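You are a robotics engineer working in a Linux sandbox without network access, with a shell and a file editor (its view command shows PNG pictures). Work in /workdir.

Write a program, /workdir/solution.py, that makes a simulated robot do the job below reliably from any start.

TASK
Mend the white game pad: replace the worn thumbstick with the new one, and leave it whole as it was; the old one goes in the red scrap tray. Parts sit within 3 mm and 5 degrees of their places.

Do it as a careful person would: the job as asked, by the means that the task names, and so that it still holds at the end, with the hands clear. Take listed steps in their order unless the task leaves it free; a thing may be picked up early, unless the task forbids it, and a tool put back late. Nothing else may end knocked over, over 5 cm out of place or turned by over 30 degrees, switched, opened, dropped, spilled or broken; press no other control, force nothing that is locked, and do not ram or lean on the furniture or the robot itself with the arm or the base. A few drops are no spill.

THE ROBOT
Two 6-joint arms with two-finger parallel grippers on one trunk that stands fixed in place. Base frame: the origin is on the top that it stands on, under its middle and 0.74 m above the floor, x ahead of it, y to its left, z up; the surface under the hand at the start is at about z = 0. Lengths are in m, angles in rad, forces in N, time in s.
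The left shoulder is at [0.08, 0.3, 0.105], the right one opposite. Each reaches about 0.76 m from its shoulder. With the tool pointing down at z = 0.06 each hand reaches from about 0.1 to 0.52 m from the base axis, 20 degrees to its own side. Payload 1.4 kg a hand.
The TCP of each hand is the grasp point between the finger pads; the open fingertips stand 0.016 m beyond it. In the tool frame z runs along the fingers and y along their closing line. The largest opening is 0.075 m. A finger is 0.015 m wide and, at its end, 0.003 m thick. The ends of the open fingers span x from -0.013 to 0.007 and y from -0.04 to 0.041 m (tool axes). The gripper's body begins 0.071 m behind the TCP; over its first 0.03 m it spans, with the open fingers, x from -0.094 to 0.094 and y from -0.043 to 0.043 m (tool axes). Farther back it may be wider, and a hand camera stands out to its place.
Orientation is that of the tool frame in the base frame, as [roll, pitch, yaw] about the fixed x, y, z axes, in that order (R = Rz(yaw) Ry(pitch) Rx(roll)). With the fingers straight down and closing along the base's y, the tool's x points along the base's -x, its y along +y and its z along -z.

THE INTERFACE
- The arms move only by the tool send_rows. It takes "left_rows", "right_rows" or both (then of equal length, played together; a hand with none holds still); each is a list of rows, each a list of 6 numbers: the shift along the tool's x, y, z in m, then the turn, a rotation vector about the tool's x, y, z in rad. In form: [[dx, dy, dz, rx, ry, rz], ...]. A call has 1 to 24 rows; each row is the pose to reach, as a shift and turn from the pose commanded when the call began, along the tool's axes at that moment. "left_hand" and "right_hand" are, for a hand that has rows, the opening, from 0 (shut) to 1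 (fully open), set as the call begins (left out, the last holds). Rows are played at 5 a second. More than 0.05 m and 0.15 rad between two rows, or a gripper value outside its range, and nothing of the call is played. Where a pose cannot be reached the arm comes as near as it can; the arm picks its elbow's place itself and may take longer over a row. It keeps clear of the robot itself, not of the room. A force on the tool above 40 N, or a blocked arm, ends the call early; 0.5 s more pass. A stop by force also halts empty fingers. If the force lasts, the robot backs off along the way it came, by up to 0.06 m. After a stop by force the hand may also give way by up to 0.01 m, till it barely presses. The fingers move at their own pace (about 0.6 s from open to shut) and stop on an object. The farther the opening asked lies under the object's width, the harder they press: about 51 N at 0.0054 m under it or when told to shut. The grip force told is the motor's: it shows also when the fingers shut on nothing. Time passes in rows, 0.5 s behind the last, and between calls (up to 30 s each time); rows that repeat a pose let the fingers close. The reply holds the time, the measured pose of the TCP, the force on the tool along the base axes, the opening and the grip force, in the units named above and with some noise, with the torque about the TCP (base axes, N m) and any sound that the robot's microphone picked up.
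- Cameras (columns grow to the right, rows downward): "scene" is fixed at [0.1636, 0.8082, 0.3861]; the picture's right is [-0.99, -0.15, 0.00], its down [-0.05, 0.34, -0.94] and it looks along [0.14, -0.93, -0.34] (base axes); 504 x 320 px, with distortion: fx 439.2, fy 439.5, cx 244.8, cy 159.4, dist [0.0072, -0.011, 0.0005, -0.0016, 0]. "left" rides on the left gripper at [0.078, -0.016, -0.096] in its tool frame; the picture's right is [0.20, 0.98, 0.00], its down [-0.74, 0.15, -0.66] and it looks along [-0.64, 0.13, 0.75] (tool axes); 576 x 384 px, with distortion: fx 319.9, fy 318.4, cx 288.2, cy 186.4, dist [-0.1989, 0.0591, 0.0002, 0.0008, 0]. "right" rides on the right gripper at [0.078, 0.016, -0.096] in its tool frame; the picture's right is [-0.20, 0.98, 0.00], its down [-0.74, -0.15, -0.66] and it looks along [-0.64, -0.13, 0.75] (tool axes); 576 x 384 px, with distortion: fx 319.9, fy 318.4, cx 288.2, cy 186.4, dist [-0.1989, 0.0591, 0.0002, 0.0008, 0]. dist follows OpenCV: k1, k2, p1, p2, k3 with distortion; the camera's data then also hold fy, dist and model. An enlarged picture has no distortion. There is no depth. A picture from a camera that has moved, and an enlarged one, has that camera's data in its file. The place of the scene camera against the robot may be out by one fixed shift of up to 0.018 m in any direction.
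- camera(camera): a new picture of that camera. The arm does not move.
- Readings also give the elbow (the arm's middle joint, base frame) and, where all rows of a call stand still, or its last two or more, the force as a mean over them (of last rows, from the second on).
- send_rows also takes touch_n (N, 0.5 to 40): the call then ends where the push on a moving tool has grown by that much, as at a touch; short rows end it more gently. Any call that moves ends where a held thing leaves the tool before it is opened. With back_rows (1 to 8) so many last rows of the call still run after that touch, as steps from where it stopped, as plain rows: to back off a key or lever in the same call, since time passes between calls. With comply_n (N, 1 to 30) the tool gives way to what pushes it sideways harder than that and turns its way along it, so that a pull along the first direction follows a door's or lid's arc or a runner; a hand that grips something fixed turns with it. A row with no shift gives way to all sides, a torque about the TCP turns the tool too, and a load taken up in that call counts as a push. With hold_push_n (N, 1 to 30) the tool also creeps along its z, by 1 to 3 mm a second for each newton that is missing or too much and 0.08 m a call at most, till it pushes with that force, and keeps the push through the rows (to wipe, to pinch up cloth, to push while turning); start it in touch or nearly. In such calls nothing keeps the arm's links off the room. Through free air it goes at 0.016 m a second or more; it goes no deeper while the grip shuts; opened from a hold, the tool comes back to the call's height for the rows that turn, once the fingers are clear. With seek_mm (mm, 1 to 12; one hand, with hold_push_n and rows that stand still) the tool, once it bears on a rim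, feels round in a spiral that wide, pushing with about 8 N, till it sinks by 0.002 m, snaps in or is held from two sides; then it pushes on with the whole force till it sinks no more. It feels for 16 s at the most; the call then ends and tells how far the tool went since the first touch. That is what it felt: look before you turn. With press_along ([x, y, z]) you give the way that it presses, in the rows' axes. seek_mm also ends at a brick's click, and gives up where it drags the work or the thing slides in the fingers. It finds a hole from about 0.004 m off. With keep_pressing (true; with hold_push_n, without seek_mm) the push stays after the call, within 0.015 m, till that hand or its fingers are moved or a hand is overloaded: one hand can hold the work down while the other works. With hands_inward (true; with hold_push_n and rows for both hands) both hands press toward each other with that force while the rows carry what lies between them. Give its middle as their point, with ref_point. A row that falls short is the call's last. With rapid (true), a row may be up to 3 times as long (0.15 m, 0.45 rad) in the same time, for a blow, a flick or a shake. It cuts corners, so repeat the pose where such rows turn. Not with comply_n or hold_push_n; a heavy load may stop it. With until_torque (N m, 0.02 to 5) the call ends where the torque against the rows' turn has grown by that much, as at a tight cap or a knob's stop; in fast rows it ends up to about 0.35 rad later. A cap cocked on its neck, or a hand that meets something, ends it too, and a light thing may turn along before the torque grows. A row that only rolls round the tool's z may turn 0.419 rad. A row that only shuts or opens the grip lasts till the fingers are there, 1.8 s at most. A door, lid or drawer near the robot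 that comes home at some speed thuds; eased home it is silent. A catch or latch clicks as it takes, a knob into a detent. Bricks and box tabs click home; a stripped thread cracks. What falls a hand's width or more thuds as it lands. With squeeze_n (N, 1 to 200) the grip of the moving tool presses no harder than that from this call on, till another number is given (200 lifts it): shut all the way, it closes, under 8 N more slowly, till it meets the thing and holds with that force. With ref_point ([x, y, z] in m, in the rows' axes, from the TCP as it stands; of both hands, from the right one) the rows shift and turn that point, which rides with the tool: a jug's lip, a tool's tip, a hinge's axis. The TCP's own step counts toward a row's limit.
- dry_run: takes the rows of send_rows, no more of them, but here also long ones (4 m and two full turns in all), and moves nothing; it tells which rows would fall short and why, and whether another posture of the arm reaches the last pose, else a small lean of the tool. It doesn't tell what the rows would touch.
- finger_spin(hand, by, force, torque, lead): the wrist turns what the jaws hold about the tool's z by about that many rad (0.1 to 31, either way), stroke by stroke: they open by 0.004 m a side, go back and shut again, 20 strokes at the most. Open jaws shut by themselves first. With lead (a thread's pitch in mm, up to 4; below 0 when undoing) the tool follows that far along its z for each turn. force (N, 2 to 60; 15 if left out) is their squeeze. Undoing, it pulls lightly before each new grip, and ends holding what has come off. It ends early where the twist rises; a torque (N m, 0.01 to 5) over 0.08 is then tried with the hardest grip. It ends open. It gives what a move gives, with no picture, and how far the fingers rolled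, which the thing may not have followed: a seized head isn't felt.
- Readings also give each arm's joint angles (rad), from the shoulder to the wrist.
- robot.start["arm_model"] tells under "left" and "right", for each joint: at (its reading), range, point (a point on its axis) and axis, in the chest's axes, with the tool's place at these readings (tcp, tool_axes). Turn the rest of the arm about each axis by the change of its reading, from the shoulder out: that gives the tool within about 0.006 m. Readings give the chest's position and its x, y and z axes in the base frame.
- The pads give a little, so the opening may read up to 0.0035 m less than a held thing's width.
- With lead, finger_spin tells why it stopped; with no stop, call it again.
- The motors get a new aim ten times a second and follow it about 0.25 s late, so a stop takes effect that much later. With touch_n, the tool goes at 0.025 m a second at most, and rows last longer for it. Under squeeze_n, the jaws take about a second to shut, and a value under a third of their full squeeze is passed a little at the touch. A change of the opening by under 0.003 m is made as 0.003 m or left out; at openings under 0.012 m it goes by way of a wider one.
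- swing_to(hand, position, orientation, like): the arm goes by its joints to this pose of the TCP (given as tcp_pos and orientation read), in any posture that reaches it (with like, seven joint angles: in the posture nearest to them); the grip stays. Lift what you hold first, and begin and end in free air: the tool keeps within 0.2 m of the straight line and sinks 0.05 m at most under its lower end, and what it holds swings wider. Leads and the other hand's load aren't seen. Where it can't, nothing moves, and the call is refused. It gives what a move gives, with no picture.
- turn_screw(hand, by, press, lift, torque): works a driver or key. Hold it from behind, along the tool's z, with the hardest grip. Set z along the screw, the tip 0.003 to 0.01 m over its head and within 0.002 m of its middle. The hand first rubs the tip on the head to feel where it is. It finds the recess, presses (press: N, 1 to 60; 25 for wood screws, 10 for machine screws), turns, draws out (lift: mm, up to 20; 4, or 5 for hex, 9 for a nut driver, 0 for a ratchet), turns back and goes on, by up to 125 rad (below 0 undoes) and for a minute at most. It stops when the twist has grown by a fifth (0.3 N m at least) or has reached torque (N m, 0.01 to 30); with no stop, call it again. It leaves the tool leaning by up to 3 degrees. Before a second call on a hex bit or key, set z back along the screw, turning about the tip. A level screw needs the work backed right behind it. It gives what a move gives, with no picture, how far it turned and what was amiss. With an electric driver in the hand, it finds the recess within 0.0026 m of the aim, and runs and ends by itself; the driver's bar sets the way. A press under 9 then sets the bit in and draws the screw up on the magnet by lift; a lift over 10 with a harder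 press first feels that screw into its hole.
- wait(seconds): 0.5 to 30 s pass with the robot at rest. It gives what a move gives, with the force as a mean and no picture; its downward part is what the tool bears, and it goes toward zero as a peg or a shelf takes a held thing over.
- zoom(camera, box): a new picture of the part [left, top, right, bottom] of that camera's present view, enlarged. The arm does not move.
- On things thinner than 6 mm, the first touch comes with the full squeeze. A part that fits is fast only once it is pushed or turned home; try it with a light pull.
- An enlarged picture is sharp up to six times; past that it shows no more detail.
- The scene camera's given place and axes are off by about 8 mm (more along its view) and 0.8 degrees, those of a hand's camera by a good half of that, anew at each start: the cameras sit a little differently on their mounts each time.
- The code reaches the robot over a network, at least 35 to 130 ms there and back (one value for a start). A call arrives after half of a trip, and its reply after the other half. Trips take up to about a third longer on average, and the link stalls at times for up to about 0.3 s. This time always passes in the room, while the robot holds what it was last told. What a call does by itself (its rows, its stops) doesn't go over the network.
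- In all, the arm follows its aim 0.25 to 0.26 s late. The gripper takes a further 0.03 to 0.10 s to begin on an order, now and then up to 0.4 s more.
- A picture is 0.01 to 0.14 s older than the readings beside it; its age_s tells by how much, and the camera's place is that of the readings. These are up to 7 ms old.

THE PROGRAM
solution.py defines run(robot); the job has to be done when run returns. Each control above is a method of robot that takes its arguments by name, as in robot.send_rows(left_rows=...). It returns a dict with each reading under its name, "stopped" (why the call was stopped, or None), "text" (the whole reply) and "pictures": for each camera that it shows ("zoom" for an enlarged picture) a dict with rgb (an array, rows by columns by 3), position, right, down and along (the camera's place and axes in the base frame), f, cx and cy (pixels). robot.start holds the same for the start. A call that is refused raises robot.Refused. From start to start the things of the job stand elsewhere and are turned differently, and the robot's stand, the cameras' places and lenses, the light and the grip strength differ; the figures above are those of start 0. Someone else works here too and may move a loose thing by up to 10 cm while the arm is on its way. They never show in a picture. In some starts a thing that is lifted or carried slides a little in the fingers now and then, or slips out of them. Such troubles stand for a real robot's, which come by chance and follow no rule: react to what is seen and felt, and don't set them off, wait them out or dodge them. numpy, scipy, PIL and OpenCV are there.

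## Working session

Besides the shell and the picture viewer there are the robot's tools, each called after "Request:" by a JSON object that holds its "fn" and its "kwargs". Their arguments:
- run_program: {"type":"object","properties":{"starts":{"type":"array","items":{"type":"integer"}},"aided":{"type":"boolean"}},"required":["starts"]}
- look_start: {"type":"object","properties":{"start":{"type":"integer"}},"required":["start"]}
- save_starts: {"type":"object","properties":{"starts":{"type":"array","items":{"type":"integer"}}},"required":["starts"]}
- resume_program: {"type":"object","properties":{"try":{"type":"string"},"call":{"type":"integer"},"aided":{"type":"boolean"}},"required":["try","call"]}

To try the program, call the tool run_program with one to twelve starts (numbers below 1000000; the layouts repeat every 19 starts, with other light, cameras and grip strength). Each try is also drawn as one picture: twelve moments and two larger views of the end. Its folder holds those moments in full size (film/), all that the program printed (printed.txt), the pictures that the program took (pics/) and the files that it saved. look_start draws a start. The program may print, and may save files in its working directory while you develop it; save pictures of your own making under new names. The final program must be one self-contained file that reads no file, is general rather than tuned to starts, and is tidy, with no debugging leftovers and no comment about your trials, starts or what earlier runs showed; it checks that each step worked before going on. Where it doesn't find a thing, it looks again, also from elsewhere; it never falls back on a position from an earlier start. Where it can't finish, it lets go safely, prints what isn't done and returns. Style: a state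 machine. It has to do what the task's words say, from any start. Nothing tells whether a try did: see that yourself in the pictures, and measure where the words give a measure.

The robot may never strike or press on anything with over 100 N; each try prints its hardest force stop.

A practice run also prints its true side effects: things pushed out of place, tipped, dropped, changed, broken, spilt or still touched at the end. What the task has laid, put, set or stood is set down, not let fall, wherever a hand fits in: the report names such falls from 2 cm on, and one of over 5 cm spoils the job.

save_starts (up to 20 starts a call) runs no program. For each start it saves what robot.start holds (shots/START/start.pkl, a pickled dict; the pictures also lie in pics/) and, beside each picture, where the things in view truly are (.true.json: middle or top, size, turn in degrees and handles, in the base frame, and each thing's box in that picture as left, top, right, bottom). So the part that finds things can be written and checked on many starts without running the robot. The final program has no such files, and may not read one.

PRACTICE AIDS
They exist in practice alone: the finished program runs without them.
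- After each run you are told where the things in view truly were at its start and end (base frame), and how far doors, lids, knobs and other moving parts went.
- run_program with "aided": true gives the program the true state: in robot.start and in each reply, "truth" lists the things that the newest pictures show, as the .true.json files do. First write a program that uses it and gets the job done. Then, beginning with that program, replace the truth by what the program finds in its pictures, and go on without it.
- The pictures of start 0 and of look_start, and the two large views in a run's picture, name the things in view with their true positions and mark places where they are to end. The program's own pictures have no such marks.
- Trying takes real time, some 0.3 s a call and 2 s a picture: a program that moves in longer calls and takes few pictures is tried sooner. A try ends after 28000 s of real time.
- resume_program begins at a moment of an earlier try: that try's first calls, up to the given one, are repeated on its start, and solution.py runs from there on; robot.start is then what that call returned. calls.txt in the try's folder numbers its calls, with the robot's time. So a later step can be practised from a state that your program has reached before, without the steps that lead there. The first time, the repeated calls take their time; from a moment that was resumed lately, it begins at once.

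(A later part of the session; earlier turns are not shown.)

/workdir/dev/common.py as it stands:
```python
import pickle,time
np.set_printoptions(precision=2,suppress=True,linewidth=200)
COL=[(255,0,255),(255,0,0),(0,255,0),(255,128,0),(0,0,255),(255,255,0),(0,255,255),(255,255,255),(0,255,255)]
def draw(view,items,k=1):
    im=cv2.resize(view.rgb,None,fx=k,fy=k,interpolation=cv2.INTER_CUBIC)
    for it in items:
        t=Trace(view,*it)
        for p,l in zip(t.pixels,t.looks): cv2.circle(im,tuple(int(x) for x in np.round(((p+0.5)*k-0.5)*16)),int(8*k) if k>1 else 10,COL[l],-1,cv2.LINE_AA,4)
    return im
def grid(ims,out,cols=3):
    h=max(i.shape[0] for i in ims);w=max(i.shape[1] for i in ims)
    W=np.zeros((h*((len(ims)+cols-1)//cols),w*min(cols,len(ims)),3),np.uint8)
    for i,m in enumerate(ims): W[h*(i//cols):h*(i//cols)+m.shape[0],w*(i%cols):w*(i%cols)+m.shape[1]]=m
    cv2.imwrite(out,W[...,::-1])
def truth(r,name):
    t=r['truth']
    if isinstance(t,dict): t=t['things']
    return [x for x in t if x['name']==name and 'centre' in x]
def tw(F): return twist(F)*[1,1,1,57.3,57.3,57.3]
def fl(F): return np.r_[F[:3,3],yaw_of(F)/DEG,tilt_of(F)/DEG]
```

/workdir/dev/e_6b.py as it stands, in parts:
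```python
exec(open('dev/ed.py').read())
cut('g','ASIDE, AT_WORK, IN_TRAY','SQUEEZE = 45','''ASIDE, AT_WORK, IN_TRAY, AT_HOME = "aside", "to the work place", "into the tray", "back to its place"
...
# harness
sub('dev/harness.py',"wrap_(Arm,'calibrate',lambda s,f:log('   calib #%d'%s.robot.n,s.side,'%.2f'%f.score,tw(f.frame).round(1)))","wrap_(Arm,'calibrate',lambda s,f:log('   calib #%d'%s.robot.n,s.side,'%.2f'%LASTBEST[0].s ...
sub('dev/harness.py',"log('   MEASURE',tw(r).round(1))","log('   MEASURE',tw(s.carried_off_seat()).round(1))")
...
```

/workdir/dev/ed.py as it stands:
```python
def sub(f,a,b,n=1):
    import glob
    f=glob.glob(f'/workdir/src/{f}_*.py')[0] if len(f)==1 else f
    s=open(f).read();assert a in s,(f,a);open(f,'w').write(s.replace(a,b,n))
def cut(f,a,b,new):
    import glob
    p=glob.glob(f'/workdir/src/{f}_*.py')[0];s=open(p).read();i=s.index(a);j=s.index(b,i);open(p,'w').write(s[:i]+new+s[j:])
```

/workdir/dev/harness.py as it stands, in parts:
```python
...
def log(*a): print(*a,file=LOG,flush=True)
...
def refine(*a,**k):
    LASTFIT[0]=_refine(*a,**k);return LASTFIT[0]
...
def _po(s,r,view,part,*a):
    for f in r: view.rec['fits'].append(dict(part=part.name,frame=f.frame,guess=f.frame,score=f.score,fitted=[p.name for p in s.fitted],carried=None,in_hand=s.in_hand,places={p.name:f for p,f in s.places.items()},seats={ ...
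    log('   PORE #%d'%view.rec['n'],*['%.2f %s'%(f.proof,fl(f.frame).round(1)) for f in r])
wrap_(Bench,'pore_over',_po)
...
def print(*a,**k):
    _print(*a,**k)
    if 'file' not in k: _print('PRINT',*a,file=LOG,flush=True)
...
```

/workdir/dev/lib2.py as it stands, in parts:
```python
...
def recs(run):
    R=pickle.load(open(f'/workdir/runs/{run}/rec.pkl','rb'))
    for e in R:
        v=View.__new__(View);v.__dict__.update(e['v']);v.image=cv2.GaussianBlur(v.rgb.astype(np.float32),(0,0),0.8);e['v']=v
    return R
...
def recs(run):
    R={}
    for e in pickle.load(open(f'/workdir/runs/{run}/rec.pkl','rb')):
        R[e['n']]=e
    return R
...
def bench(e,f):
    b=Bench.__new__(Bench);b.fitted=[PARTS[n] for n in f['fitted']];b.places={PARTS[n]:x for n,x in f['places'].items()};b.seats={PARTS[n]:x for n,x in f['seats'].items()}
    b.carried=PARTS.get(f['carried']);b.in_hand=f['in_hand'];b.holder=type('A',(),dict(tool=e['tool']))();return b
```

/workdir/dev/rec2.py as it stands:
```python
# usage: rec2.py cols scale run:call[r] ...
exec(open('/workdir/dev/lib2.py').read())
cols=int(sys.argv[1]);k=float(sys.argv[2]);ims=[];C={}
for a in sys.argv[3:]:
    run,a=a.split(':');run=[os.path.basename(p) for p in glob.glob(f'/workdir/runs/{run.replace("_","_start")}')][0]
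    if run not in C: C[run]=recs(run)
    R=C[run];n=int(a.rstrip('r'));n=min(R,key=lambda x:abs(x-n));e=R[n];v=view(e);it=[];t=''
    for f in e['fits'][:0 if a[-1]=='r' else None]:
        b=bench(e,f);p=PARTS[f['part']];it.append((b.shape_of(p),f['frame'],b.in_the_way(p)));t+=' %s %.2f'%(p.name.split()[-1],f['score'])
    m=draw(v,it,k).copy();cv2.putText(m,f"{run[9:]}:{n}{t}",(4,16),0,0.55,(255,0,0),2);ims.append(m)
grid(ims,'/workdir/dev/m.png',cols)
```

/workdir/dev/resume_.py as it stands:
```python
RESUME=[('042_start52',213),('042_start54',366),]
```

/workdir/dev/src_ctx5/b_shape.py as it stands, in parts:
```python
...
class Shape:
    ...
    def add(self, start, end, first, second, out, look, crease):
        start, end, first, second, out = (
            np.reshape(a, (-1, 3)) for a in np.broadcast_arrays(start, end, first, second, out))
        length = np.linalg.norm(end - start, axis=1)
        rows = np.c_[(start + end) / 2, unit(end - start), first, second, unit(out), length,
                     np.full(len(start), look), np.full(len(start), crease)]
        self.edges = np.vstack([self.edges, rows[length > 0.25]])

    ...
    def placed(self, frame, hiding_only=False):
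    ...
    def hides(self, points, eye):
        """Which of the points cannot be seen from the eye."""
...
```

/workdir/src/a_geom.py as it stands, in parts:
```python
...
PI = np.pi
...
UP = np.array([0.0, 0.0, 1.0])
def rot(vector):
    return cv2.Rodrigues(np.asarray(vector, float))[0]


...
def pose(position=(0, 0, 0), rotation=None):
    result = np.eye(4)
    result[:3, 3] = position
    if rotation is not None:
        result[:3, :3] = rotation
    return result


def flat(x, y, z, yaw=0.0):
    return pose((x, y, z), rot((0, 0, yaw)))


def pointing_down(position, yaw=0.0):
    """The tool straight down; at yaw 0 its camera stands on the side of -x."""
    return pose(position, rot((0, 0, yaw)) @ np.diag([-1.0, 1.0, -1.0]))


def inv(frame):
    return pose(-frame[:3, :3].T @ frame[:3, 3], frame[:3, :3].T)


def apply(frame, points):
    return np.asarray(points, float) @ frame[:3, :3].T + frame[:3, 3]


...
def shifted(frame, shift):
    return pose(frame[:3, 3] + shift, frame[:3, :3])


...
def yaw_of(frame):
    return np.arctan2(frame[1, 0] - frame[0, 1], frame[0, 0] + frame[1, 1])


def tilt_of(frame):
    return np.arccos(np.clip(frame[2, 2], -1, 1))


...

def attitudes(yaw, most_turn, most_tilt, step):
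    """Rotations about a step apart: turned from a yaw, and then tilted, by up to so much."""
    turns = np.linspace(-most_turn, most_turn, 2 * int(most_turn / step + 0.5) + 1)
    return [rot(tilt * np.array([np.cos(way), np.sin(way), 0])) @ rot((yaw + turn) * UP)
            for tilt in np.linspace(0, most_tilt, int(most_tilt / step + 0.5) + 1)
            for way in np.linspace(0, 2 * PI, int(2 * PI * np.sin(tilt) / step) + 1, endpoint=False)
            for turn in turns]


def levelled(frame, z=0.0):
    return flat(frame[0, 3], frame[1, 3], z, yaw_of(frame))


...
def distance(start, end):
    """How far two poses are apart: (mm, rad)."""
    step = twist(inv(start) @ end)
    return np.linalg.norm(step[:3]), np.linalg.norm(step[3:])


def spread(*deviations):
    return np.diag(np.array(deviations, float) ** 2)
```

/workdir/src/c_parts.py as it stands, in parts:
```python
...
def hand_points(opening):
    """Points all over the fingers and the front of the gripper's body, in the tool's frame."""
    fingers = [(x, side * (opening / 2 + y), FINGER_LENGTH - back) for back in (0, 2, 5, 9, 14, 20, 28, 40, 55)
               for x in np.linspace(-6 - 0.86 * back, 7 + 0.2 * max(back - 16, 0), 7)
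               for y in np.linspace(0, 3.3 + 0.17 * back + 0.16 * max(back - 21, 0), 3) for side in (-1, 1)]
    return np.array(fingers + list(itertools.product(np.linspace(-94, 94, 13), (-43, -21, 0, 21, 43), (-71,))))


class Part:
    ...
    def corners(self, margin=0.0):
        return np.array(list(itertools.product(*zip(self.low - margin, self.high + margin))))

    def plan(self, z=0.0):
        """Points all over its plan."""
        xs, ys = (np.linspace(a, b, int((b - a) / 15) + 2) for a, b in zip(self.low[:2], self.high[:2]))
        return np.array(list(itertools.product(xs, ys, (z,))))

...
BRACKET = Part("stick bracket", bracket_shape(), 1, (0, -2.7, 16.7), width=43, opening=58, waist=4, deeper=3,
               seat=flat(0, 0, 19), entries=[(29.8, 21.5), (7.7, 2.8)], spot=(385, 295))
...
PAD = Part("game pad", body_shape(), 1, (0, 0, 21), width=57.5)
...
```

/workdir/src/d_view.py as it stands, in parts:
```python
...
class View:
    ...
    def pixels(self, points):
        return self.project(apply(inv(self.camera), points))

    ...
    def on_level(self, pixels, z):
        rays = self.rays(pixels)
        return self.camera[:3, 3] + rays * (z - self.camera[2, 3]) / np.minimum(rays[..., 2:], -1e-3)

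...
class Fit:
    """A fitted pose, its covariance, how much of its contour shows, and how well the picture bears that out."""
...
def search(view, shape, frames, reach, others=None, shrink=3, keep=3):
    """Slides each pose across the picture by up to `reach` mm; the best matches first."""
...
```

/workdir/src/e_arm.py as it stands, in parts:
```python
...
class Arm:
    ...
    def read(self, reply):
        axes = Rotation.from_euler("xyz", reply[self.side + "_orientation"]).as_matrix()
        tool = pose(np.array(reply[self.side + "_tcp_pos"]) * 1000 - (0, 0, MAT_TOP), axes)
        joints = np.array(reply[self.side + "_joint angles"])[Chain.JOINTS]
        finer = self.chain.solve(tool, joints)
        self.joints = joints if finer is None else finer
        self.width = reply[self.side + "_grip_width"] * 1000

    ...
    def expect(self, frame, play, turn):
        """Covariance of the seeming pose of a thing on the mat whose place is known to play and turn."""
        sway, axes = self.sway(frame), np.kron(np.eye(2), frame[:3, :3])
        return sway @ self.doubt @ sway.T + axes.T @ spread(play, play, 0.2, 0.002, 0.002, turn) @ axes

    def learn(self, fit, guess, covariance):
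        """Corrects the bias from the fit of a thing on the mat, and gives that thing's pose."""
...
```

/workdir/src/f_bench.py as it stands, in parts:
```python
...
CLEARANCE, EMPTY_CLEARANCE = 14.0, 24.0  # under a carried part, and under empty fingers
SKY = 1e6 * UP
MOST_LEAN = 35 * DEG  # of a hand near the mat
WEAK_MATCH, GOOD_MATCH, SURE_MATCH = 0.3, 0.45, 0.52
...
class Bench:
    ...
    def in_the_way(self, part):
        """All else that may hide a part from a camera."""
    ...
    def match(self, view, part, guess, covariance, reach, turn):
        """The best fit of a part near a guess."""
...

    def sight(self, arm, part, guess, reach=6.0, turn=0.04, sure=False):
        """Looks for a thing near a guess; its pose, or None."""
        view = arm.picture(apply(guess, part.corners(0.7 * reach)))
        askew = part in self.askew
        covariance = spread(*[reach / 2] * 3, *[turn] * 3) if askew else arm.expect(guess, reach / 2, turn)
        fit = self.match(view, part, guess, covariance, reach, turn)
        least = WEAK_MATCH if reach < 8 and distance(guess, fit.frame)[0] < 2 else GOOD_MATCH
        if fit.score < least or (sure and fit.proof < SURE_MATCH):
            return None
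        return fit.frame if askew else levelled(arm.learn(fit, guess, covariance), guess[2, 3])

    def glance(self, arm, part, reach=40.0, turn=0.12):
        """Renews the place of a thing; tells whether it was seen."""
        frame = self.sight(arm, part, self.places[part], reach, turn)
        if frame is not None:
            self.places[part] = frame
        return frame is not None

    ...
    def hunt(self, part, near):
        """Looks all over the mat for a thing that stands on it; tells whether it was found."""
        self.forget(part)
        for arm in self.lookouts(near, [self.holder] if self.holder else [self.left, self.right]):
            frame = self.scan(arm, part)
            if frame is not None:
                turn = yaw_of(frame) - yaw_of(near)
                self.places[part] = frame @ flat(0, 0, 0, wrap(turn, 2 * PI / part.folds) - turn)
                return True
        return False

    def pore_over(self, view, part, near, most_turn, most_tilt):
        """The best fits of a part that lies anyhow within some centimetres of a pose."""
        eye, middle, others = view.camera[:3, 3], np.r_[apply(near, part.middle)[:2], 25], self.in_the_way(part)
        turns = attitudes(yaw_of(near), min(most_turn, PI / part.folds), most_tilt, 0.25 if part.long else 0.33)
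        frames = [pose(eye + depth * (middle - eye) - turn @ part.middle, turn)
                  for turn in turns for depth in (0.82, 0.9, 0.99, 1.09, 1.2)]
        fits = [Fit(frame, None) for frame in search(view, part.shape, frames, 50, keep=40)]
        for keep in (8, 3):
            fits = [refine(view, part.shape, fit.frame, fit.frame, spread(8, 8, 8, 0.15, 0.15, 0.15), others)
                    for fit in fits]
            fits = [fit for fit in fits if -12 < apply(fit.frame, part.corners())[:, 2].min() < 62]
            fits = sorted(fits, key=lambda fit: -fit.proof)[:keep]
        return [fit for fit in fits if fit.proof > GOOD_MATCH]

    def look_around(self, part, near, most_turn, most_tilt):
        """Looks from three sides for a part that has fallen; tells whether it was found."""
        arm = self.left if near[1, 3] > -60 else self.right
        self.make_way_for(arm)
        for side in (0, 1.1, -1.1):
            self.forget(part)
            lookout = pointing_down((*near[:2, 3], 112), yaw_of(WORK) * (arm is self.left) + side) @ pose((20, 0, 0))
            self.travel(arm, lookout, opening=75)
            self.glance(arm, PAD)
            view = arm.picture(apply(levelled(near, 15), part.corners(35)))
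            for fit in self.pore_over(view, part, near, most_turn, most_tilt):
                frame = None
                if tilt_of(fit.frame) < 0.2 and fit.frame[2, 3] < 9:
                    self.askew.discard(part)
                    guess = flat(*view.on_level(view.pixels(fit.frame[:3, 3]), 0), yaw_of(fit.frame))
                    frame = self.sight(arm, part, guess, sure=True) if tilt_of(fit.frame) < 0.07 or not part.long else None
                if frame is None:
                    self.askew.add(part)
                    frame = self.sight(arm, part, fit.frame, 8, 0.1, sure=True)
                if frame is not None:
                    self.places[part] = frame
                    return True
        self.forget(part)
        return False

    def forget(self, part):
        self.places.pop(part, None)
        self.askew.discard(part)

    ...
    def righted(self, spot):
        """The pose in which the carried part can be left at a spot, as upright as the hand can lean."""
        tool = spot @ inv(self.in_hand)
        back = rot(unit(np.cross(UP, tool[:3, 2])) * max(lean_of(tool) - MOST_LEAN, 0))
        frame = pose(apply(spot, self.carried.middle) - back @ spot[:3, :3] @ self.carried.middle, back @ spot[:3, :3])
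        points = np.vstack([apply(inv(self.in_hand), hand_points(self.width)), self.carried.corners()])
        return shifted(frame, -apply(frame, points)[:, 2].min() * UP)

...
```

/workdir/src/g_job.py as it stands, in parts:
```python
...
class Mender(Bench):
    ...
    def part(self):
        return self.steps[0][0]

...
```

Request:
{"fn": "resume_program", "kwargs": {"try": "042_start52", "call": 213}}

```text
start 52: the program ran to its end; ended at 541 s after 61 calls; force stops 0; side effects: none; picture: runs/043_start52/film.png
truly, at the start (base frame, m): game pad body middle [0.341, 0.176, 0.029], turned -110.0 degrees; thumbstick middle [0.337, -0.082, 0.027], turned 136.0 degrees; thumbstick middle [0.346, 0.146, 0.041], turned -110.0 degrees; stick bracket middle [0.359, 0.169, 0.029], turned -110.0 degrees; face plate middle [0.362, 0.168, 0.033], turned -110.0 degrees; direction cross middle [0.388, 0.213, 0.051], turned -110.0 degrees; button disc middle [0.353, 0.117, 0.052], turned -110.0 degrees; worn thumbstick middle [0.364, 0.195, 0.041], turned -110.0 degrees; red scrap tray middle [0.355, -0.19, 0.019], turned -90.0 degrees; beige work mat middle [0.355, 0.065, 0.003], turned -90.0 degrees; black video plug middle [0.399, 0.55, 0.006], turned 180.0 degrees; white usb plug middle [0.436, 0.55, 0.006], turned -180.0 degrees; white usb plug middle [0.474, 0.55, 0.006], turned 180.0 degrees; blue usb plug middle [0.511, 0.55, 0.006], turned -180.0 degrees; blue usb plug middle [0.549, 0.55, 0.006], turned 180.0 degrees; game pad leaflet middle [0.67, 0.003, 0.133], turned -100.0 degrees
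truly, at the end (base frame, m): game pad body middle [0.298, 0.051, 0.029], turned -39.0 degrees; thumbstick middle [0.337, -0.082, 0.027], turned 136.0 degrees; thumbstick middle [0.328, 0.047, 0.041], turned -39.0 degrees; stick bracket middle [0.327, 0.114, 0.017], turned -34.0 degrees; lock cap middle [0.268, 0.304, 0.011], turned -37.0 degrees; face plate middle [0.358, 0.187, 0.019], turned -37.0 degrees; direction cross middle [0.246, 0.184, 0.011], turned -37.0 degrees; button disc middle [0.266, 0.244, 0.011], turned -38.0 degrees; worn thumbstick middle [0.287, 0.079, 0.041], turned -39.0 degrees; red scrap tray top [0.355, -0.19, 0.01], turned -90.0 degrees; red scrap tray middle [0.355, -0.19, 0.019], turned -90.0 degrees; black video plug middle [0.399, 0.55, 0.006], turned 180.0 degrees; white usb plug middle [0.436, 0.55, 0.006], turned -180.0 degrees; beige work mat middle [0.355, 0.065, 0.003], turned -90.0 degrees; white usb plug middle [0.474, 0.55, 0.006], turned 180.0 degrees; blue usb plug middle [0.511, 0.55, 0.006], turned -180.0 degrees
Trouble in state 'plan_pinch': the fingers cannot get at the stick bracket
Trouble in state 'plan_pinch': the fingers cannot get at the stick bracket
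Trouble in state 'plan_pinch': the fingers cannot get at the stick bracket
Trouble in state 'plan_pinch': the fingers cannot get at the stick bracket
Trouble in state 'plan_pinch': the fingers cannot get at the stick bracket
Not done: stick bracket aside
Not done: worn thumbstick into the tray
Not done: new thumbstick onto its seat
Not done: stick bracket onto its seat
Not done: lock cap onto its seat
Not done: face plate onto its seat
Not done: direction cross onto its seat
Not done: button disc onto its seat
Not done: game pad back
```

Request:
{"fn": "resume_program", "kwargs": {"try": "042_start54", "call": 366}}

```text
start 54: the program ran to its end; ended at 863 s after 161 calls; force stops 0; side effects: none; picture: runs/044_start54/film.png
truly, at the start (base frame, m): game pad body middle [0.296, 0.197, 0.029], turned -118.0 degrees; thumbstick middle [0.286, -0.074, 0.027], turned -169.0 degrees; thumbstick middle [0.298, 0.167, 0.041], turned -118.0 degrees; stick bracket middle [0.313, 0.188, 0.029], turned -118.0 degrees; face plate middle [0.316, 0.187, 0.033], turned -118.0 degrees; direction cross middle [0.348, 0.228, 0.051], turned -118.0 degrees; button disc middle [0.3, 0.137, 0.052], turned -118.0 degrees; worn thumbstick middle [0.322, 0.213, 0.041], turned -118.0 degrees; red scrap tray middle [0.305, -0.19, 0.019], turned -90.0 degrees; beige work mat middle [0.305, 0.065, 0.003], turned -90.0 degrees; white usb plug middle [0.386, 0.55, 0.006], turned -180.0 degrees; white usb plug middle [0.424, 0.55, 0.006], turned 180.0 degrees; blue usb plug middle [0.461, 0.55, 0.006], turned -180.0 degrees; blue usb plug middle [0.499, 0.55, 0.006], turned 180.0 degrees; game pad leaflet middle [0.635, -0.057, 0.133], turned -95.0 degrees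; white usb lead middle [0.405, 0.671, 0.003]
truly, at the end (base frame, m): game pad body middle [0.306, 0.058, 0.029], turned -36.0 degrees; thumbstick middle [0.294, 0.086, 0.041], turned 144.0 degrees; thumbstick middle [0.336, 0.056, 0.041], turned -36.0 degrees; stick bracket middle [0.318, 0.075, 0.029], turned -36.0 degrees; lock cap middle [0.324, 0.083, 0.039], turned -37.0 degrees; face plate middle [0.358, 0.187, 0.019], turned -37.0 degrees; direction cross middle [0.244, 0.185, 0.011], turned -36.0 degrees; button disc middle [0.266, 0.242, 0.011], turned -37.0 degrees; worn thumbstick middle [0.312, -0.184, 0.031], turned -93.0 degrees; red scrap tray top [0.305, -0.189, 0.01], turned -90.0 degrees; beige work mat middle [0.306, 0.066, 0.003], turned -90.0 degrees; red scrap tray middle [0.305, -0.189, 0.019], turned -90.0 degrees; game pad leaflet middle [0.635, -0.057, 0.133], turned -95.0 degrees
Done: stick bracket aside
Done: sound thumbstick checked
Done: new thumbstick checked
Done: stick bracket onto its seat
Done: lock cap onto its seat
```

```bash
cd /workdir && python3 dev/lg.py 043_start52 0 232 -v | cut -c1-220 | head -24; python3 dev/lg.py 044_start54 0 425 -v | cut -c1-200 | grep -v -E '^land|^from' | head -60
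```

```text
043_start52
resumed ('042_start52', 213)
[213] RECOVER t=375
grip (58,) w 57.8
[216] LOCATE t=380
#220 l pad 0.66 len 63 d [2.4 0.1 -3.5 0.1 0.1 0.]
PORE #221 0.76 [336.3 117.3 1.4 -31.4 18.5] 0.76 [336.4 117.3 1.2 -31.4 17.9] 0.76 [335.9 118. 2.9 -31.2 15.5]
#222 l bracket 0.65 len 91 d [1.5 -1. 0.6 -1.5 -0. -0.2]
[222] PLAN ('stick bracket', 'aside') t=384 real=412
[222] PLAN_PINCH t=384
PRINT Trouble in state 'plan_pinch': the fingers cannot get at the stick bracket
[222] RECOVER t=384
grip (74.6,) w 74.6
[225] LOCATE t=407
#227 l pad 0.59 len 88 d [-2.2 0.4 3.5 -0.2 -0.3 -0.1]
#228 l bracket 0.41 len 81 d [0.2 0.5 1.1 -0.7 -1.4 0.1]
OFF stick bracket [inf inf inf]
#230 l pad 0.63 len 79 d [0.3 0.8 -2.8 0. 0.4 0.1]
PORE #231 0.73 [336.6 119.2 3.7 -32.1 19.8] 0.73 [336.5 119.2 3.9 -32.1 20.] 0.73 [336.3 119.2 4.2 -32.1 20.3]
#232 l bracket 0.65 len 99 d [2. -0.8 -0.5 0.1 -0.2 -0.2]
[232] PLAN ('stick bracket', 'aside') t=416 real=454
[232] PLAN_PINCH t=416
PRINT Trouble in state 'plan_pinch': the fingers cannot get at the stick bracket
[232] RECOVER t=416
044_start54
resumed ('042_start54', 366)
[366] RECOVER t=625
grip (58,) w 58.0
[369] LOCATE t=629
#373 l pad 0.56 len 89 d [0.2 0.5 -1.2 -0.3 0.3 0.]
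#374 l bracket 0.31 len 83 d [-0.6 -3.2 1.8 5.7 -1.6 -0.1]
OFF stick bracket [inf inf inf]
#376 l pad 0.48 len 92 d [-0.7 0.7 0.2 -0.1 0.1 -0.]
PORE #377 0.63 [327.5 80.2 31.2 -28.6 26.] 0.61 [327.3 80.2 31.3 -28.5 24.9] 0.60 [327.1 80.2 31.6 -28.9 25.8]
#378 l bracket 0.58 len 74 d [0.8 -0.6 -0.7 -0.2 0.9 0.1]
[378] PLAN ('stick bracket', 'aside') t=637 real=640
[378] PLAN_PINCH t=637
pinch left part [328. 79.1 31. -28.5 25.1] grasp [0. -2.7 13.] lean 25 0 43 57
[378] FIND t=637
#380 l pad 0.71 len 37 d [2. -1.4 -1. -0.6 -0. 0.4]
#381 l bracket 0.47 len 63 d [-1.4 1.8 -0.7 1.4 4.9 0.6]
[381] GRASP t=655
#383 l bracket 0.43 len 83 d [2.9 -3.1 2. 1.4 0.6 -2.]
#384 l bracket 0.48 len 83 d [1.5 -0.7 -3.7 5.9 6.6 0.1]
#386 l bracket 0.37 len 72 d [-2.6 -2.4 -4.6 0.9 1. -3.2]
#387 l bracket 0.49 len 81 d [-1.6 -1.5 2.6 11.8 1.6 -3.5]
#389 l bracket 0.33 len 80 d [0.2 0.4 -0.5 1.5 -0.2 -1.3]
#391 l bracket 0.39 len 84 d [-0.3 -1.5 0.6 1.4 2.5 -3.6]
#393 l bracket 0.56 len 85 d [-0.2 -0.5 0.3 1.7 1.1 -1.4]
#395 l bracket 0.54 len 86 d [-0.5 0.5 -0.1 0.1 0.5 0.]
grip (0, 45) w 43.2
#398 l bracket 0.63 len 78 d [-0.9 0.7 0.6 -2.6 5.1 -0.8]
INHAND bracket 0.63 [-1.1 -0.3 -2.2 -2.6 5.1 -0.8]
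[398] UNLOAD t=678
unload to [385. 295. 2.8 -34.4 0.] lift
[398] LIFT t=678
INHAND bracket 0.64 [-0.1 -0.1 0.1 -0.2 0.1 -0.1]
#400 l pad 0.62 len 42 d [-0.3 4.1 3.4 2.4 0.2 0.8]
MEASURE [-3.4 -4.6 5.3 14.2 -0.2 -0.]
INHAND bracket 0.63 [0.5 0.2 -0.8 -1.2 -0.3 -0.5]
#409 l pad 0.69 len 48 d [0.6 -1.6 0.6 -1.4 -0.8 -1.]
MEASURE [-1.4 1. 11.3 0.6 1.6 0.5]
INHAND bracket 0.65 [0.1 -0. -0.1 -0.3 -0.1 -0.1]
#414 l pad 0.70 len 47 d [0.3 -0. -0. -0.2 -0.2 -0.1]
MEASURE [-0.9 0.5 12.2 0.1 1.3 0.]
dip -18 z 63.6 [3.7 -5.5 0.7]
INHAND bracket 0.74 [0.2 0.3 -0.4 0.1 -0.2 0.1]
#418 l pad 0.71 len 48 d [0. 0.2 0.1 -0.1 0.1 -0.]
MEASURE [0. -0.3 39. 0.1 -0.1 0.1]
[418] CARRY t=710
INHAND bracket 0.75 [-0.2 -0.3 0.3 0.3 0.3 0.2]
[421] SET_DOWN t=716
dip 8 z 16.1 [-0.5 -0.9 2.]
dip 8 z 15.3 [-4.5 -1. 6.5]
strain left 0 [0.2 1. 0.2 -0.1 -0. -0.1] [0.2 0.4 1.3]
grip (57,) w 57.2
```

```bash
cd /workdir && python3 dev/rec2.py 3 0.75 044_54:377 044_54:378 044_54:381 044_54:386 044_54:395 043_52:222
```

```text
(no output)
```

View /workdir/dev/m.png

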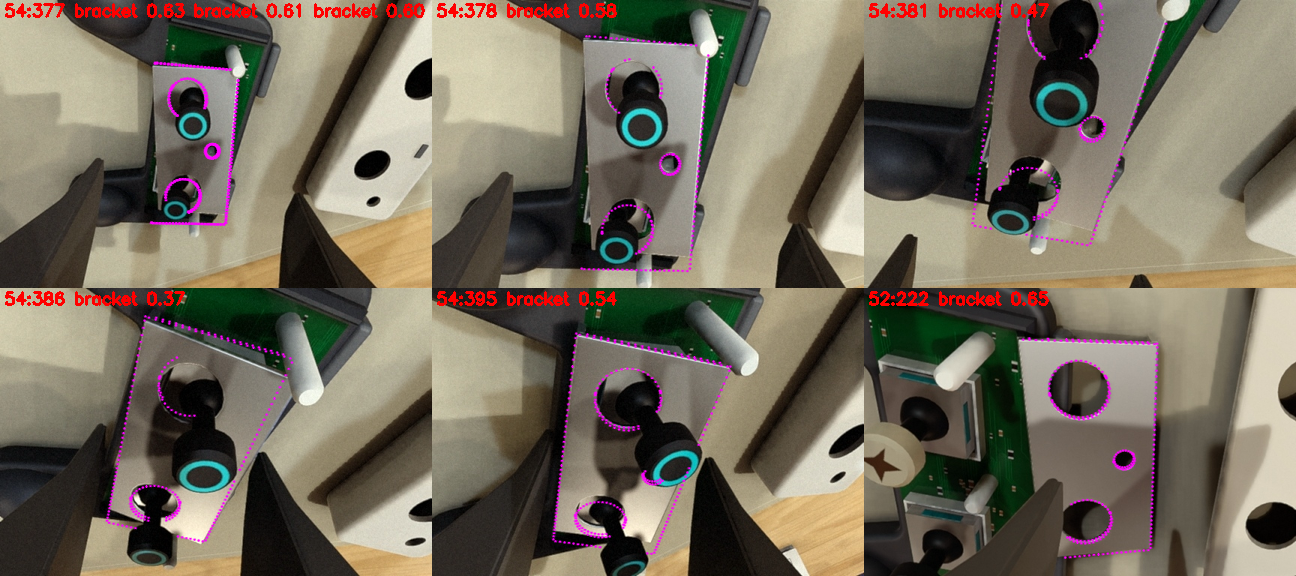

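```bash
cd /workdir && cat > dev/e_6c.py <<'E'
exec(open('dev/ed.py').read())
cut('a','def attitudes(','def levelled(','''def attitudes(most_turn, most_tilt, step):
    """Rotations about a step apart: turned about the upright, and then tilted, by up to so much."""
    turns = np.linspace(-most_turn, most_turn, 2 * int(most_turn / step + 0.5) + 1)
    return [rot(tilt * np.array([np.cos(way), np.sin(way), 0])) @ rot(turn * UP)
            for tilt in np.linspace(0, most_tilt, int(most_tilt / step + 0.5) + 1)
            for way in np.linspace(0, 2 * PI, int(2 * PI * np.sin(tilt) / step) + 1, endpoint=False)
            for turn in turns]


''')
cut('f','    def pore_over(','    def look_around(','')
cut('f','    def sight(','    def glance(','''    def pore_over(self, view, part, guess, reach, most_turn, most_tilt, step):
        """The best fits of a part that may be shifted, turned and tilted from a guess; no two of them alike."""
        eye, middle, others = view.camera[:3, 3], apply(guess, part.middle), self.in_the_way(part)
        turns = [guess[:3, :3] @ turn for turn in attitudes(min(most_turn, PI / part.folds), most_tilt, step)]
        frames = [pose(eye + depth * (middle - eye) - turn @ part.middle, turn)
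                  for turn in turns for depth in np.exp(0.3 * min(step, 0.3) * np.arange(-2, 3))]
        fits = [Fit(frame, None) for frame in [guess] + search(view, part.shape, frames, reach, keep=40)]
        for keep in (12, 6):
            fits = [refine(view, part.shape, fit.frame, fit.frame, LOOSE, others) for fit in fits]
            fits = [fit for fit in fits if -12 < apply(fit.frame, part.corners())[:, 2].min() < 62]
            fits.sort(key=lambda fit: -fit.proof)
            fits = [fit for i, fit in enumerate(fits)
                    if all(distance(fit.frame, better.frame)[0] > 2 for better in fits[:i])][:keep]
        return fits

    def trace_askew(self, part, guess, arm, reach=8.0):
        """Looks for a part that lies askew near a guess; the best fit."""
        view = arm.picture(apply(guess, part.corners(reach)))
        fit = refine(view, part.shape, guess, guess, LOOSE, self.in_the_way(part))
        for _ in range(2):
            if fit.proof < 0.72:
                fit = max([fit] + self.pore_over(view, part, guess, reach, 0.1, 0.3, 0.1), key=lambda f: f.proof)
                guess = fit.frame
        # Its distance is less sure than that it is not in the mat.
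        ray = fit.frame[:3, 3] - view.camera[:3, 3]
        fit.frame = shifted(fit.frame, ray / ray[2] * np.clip(-part.lowest(fit.frame), 0, 5))
        return fit

    def sight(self, arm, part, guess, reach=6.0, turn=0.04, sure=False):
        """Looks for a thing near a guess; its pose, or None."""
        if part in self.askew:
            fit = self.trace_askew(part, guess, arm, reach)
            return fit.frame if fit.proof > GOOD_MATCH else None
        view = arm.picture(apply(guess, part.corners(0.7 * reach)))
        covariance = arm.expect(guess, reach / 2, turn)
        fit = self.match(view, part, guess, covariance, reach, turn)
        least = WEAK_MATCH if reach < 8 and distance(guess, fit.frame)[0] < 2 else GOOD_MATCH
        if fit.score < least or (sure and fit.proof < SURE_MATCH):
            return None
        return levelled(arm.learn(fit, guess, covariance), guess[2, 3])

''')
cut('f','            for fit in self.pore_over(view, part, near','    def forget(','''            guess = levelled(near, 25 - part.middle[2])
            rough = self.pore_over(view, part, guess, 50, most_turn, most_tilt, 0.25 if part.long else 0.33)
            fit = max((self.trace_askew(part, f.frame, arm) for f in rough[:3] if f.proof > WEAK_MATCH),
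                      key=lambda f: f.proof, default=Fit(None, None))
            if fit.proof > SURE_MATCH:
                frame = None
                if tilt_of(fit.frame) < (0.07 if part.long else 0.2) and fit.frame[2, 3] < 9:
                    guess = flat(*view.on_level(view.pixels(fit.frame[:3, 3]), 0), yaw_of(fit.frame))
                    frame = self.sight(arm, part, guess, sure=True)
                if frame is None:
                    frame = fit.frame
                    self.askew.add(part)
                self.places[part] = frame
                return True
        return False

''')
sub('f','''        for side in (0, 1.1, -1.1):
            self.forget(part)
''','''        self.forget(part)
        for side in (0, 1.1, -1.1):
''')
sub('f','SKY = 1e6','LOOSE = spread(8, 8, 8, 0.15, 0.15, 0.15)\nSKY = 1e6')
sub('f','-12 < apply(fit.frame, part.corners())[:, 2].min() < 62','-12 < part.lowest(fit.frame) < 62')
sub('c','''    def plan(self''','''    def lowest(self, frame):
        """The height of its lowest point in a pose."""
        points = self.corners() if self.long else self.shape.edges[:, :3]
        return apply(frame, points)[:, 2].min()

    def plan(self''')
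sub('f','''        points = np.vstack([apply(inv(self.in_hand), hand_points(self.width)), self.carried.corners()])
        return shifted(frame, -apply(frame, points)[:, 2].min() * UP)''','''        hand = apply(frame @ inv(self.in_hand), hand_points(self.width))
        return shifted(frame, -min(hand[:, 2].min(), self.carried.lowest(frame)) * UP)''')
sub('dev/harness.py','for f in r: view.rec','for f in r[:1]: view.rec')
sub('dev/harness.py','round(1)) for f in r])','round(1)) for f in r[:3]])\nwrap_(Bench,"trace_askew",lambda s,r,part,g,*a:log("   ASKEW #%d %.2f"%(s.left.robot.n,r.proof),fl(r.frame).round(1),"d",tw(inv(g)@r.frame).round(1)))')
E
python3 dev/e_6c.py; cat > dev/t33.py <<'E'
exec(open('/workdir/dev/lib2.py').read())
R=recs('044_start54');ims=[]
class A:
    def picture(s,p): return s.v
for n in (378,381,383,384,386,389):
    e=R[n];f=e['fits'][0];b=bench(e,f);a=A();a.v=view(e);t=time.time()
    fit=b.trace_askew(BRACKET,f['guess'],a);print(n,'%.2f %.2f'%(fit.score,fit.share),fl(fit.frame).round(1),'%.1fs'%(time.time()-t))
    ims.append(draw(a.v,[(BRACKET.shape,fit.frame,b.in_the_way(BRACKET))],0.75))
grid(ims,'/workdir/dev/m.png',3)
R=recs('043_start52');e=R[222];f=e['fits'][0];b=bench(e,f);a=A();a.v=view(e)
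fit=b.trace_askew(BRACKET,f['guess'],a);F=fit.frame;print(fit.proof,fl(F),BRACKET.lowest(F),BRACKET.lowest(f['frame']),tw(inv(b.places[PAD])@F))
for x in (-20,0,20):
  for depth in (5,3,1,-1):
    for gap in (14,8):
        g=pointing_down((x,-2.7,4))@pose((0,0,depth-16));T=F@g
        sw=apply(T,np.vstack([hand_points(q) for q in np.linspace(43,45+gap,3)]))
        print(x,depth,gap,sw[:,2].min().round(1),b.in_the_way(BRACKET).hides(sw-.5*UP,SKY).sum(),BRACKET.shape.placed(F,True).hides(apply(T,hand_points(41+gap)),SKY).sum(),end=' | ')
  print()
E
OMP_NUM_THREADS=1 python3 dev/t33.py
```

```text
378 0.77 0.76 [329.6  80.6  23.2 -24.3  12.6] 4.0s
381 0.77 0.63 [329.6  82.3  25.1 -24.7  10.4] 7.9s
383 0.66 0.85 [330.5  79.7  25.2 -25.3  10.5] 8.8s
384 0.76 0.85 [330.5  79.6  25.2 -25.3  10.7] 5.0s
386 0.71 0.85 [326.6  79.2  25.4 -29.9  14.8] 10.4s
389 0.72 0.84 [325.8  78.1  25.7 -33.9  18.5] 6.3s
0.6694655423946025 [335.27 118.33   7.73 -31.64  20.07] -0.3960331316860719 -5.881493530960648 [-16.36  45.68   7.73 -19.83  -3.12   4.96]
-20 5 14 -4.5 5 0 | -20 5 8 -3.5 5 7 | -20 3 14 -2.6 0 0 | -20 3 8 -1.6 0 0 | -20 1 14 -0.8 0 0 | -20 1 8 0.3 0 0 | -20 -1 14 1.1 0 0 | -20 -1 8 2.1 0 0 | 
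0 5 14 -3.7 0 0 | 0 5 8 -2.7 0 7 | 0 3 14 -1.9 0 0 | 0 3 8 -0.8 0 0 | 0 1 14 0.0 0 0 | 0 1 8 1.0 0 0 | 0 -1 14 1.9 0 0 | 0 -1 8 2.9 0 0 | 
20 5 14 -3.0 0 0 | 20 5 8 -1.9 0 7 | 20 3 14 -1.1 0 0 | 20 3 8 -0.1 0 0 | 20 1 14 0.8 0 0 | 20 1 8 1.8 0 0 | 20 -1 14 2.7 0 0 | 20 -1 8 3.7 0 0 | 
```

View /workdir/dev/m.png

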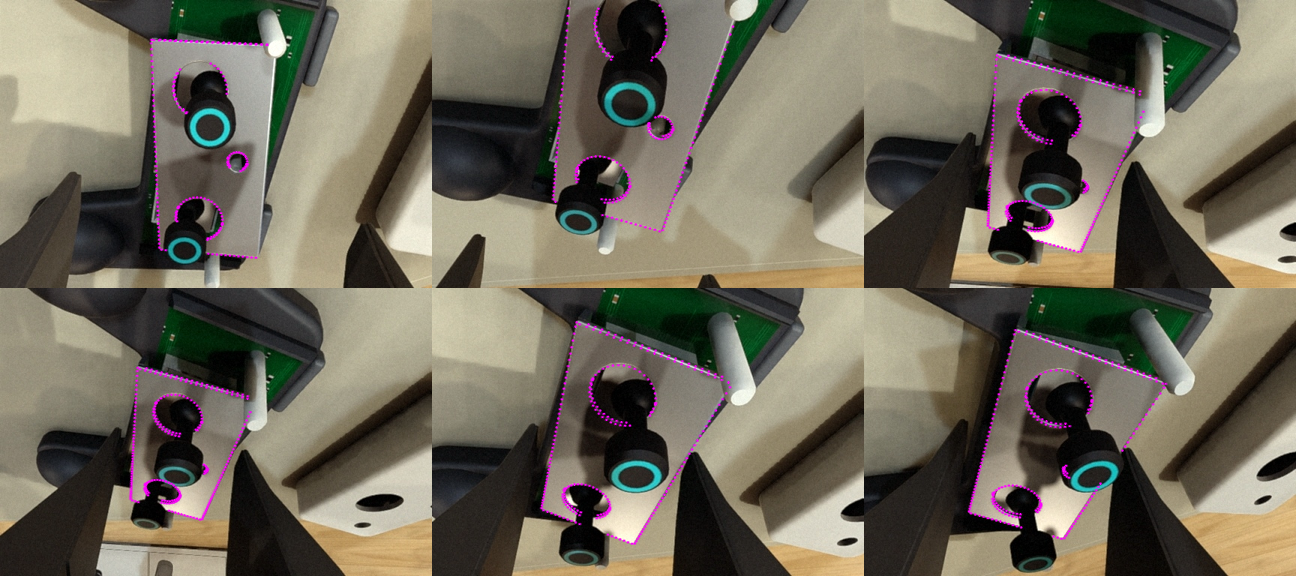

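```bash
cd /workdir && ls && wc -l src/*.py && cat dev/rs.sh dev/mk.sh dev/x_stop.py
```

```text
__pycache__
dev
pics
runs
shots
solution.py
src
start0
  110 src/a_geom.py
  157 src/b_shape.py
  212 src/c_parts.py
  189 src/d_view.py
  327 src/e_arm.py
  393 src/f_bench.py
  522 src/g_job.py
 1910 total
#!/bin/bash
# usage: dev/rs.sh RUN:call [RUN:call ...] [exp.py]   (the one whose time matches is resumed)
cd /workdir; L=""; X=""
for a in "$@"; do if [[ $a == *.py ]]; then X="$X $a"; else L="$L('${a%%:*}',${a##*:}),"; fi; done
echo "RESUME=[$L]" > dev/resume_.py; dev/mk.sh dev/resume_.py $X
#!/bin/bash
# usage: dev/mk.sh [exp.py...]   -> solution.py = src + common + harness + exp
cd /workdir; cat src/[a-z]_*.py dev/common.py dev/harness.py "$@" > solution.py; python3 -m py_compile solution.py
def main(m,state):
    nxt=Mender.state_next
    def stop(s):
        part,goal=s.steps[0];r=nxt(s)
        return None if (part,goal) in ((CAP,ON_SEAT),(WORN,IN_TRAY)) else r
    Mender.state_next=stop
    m.run(state)
```

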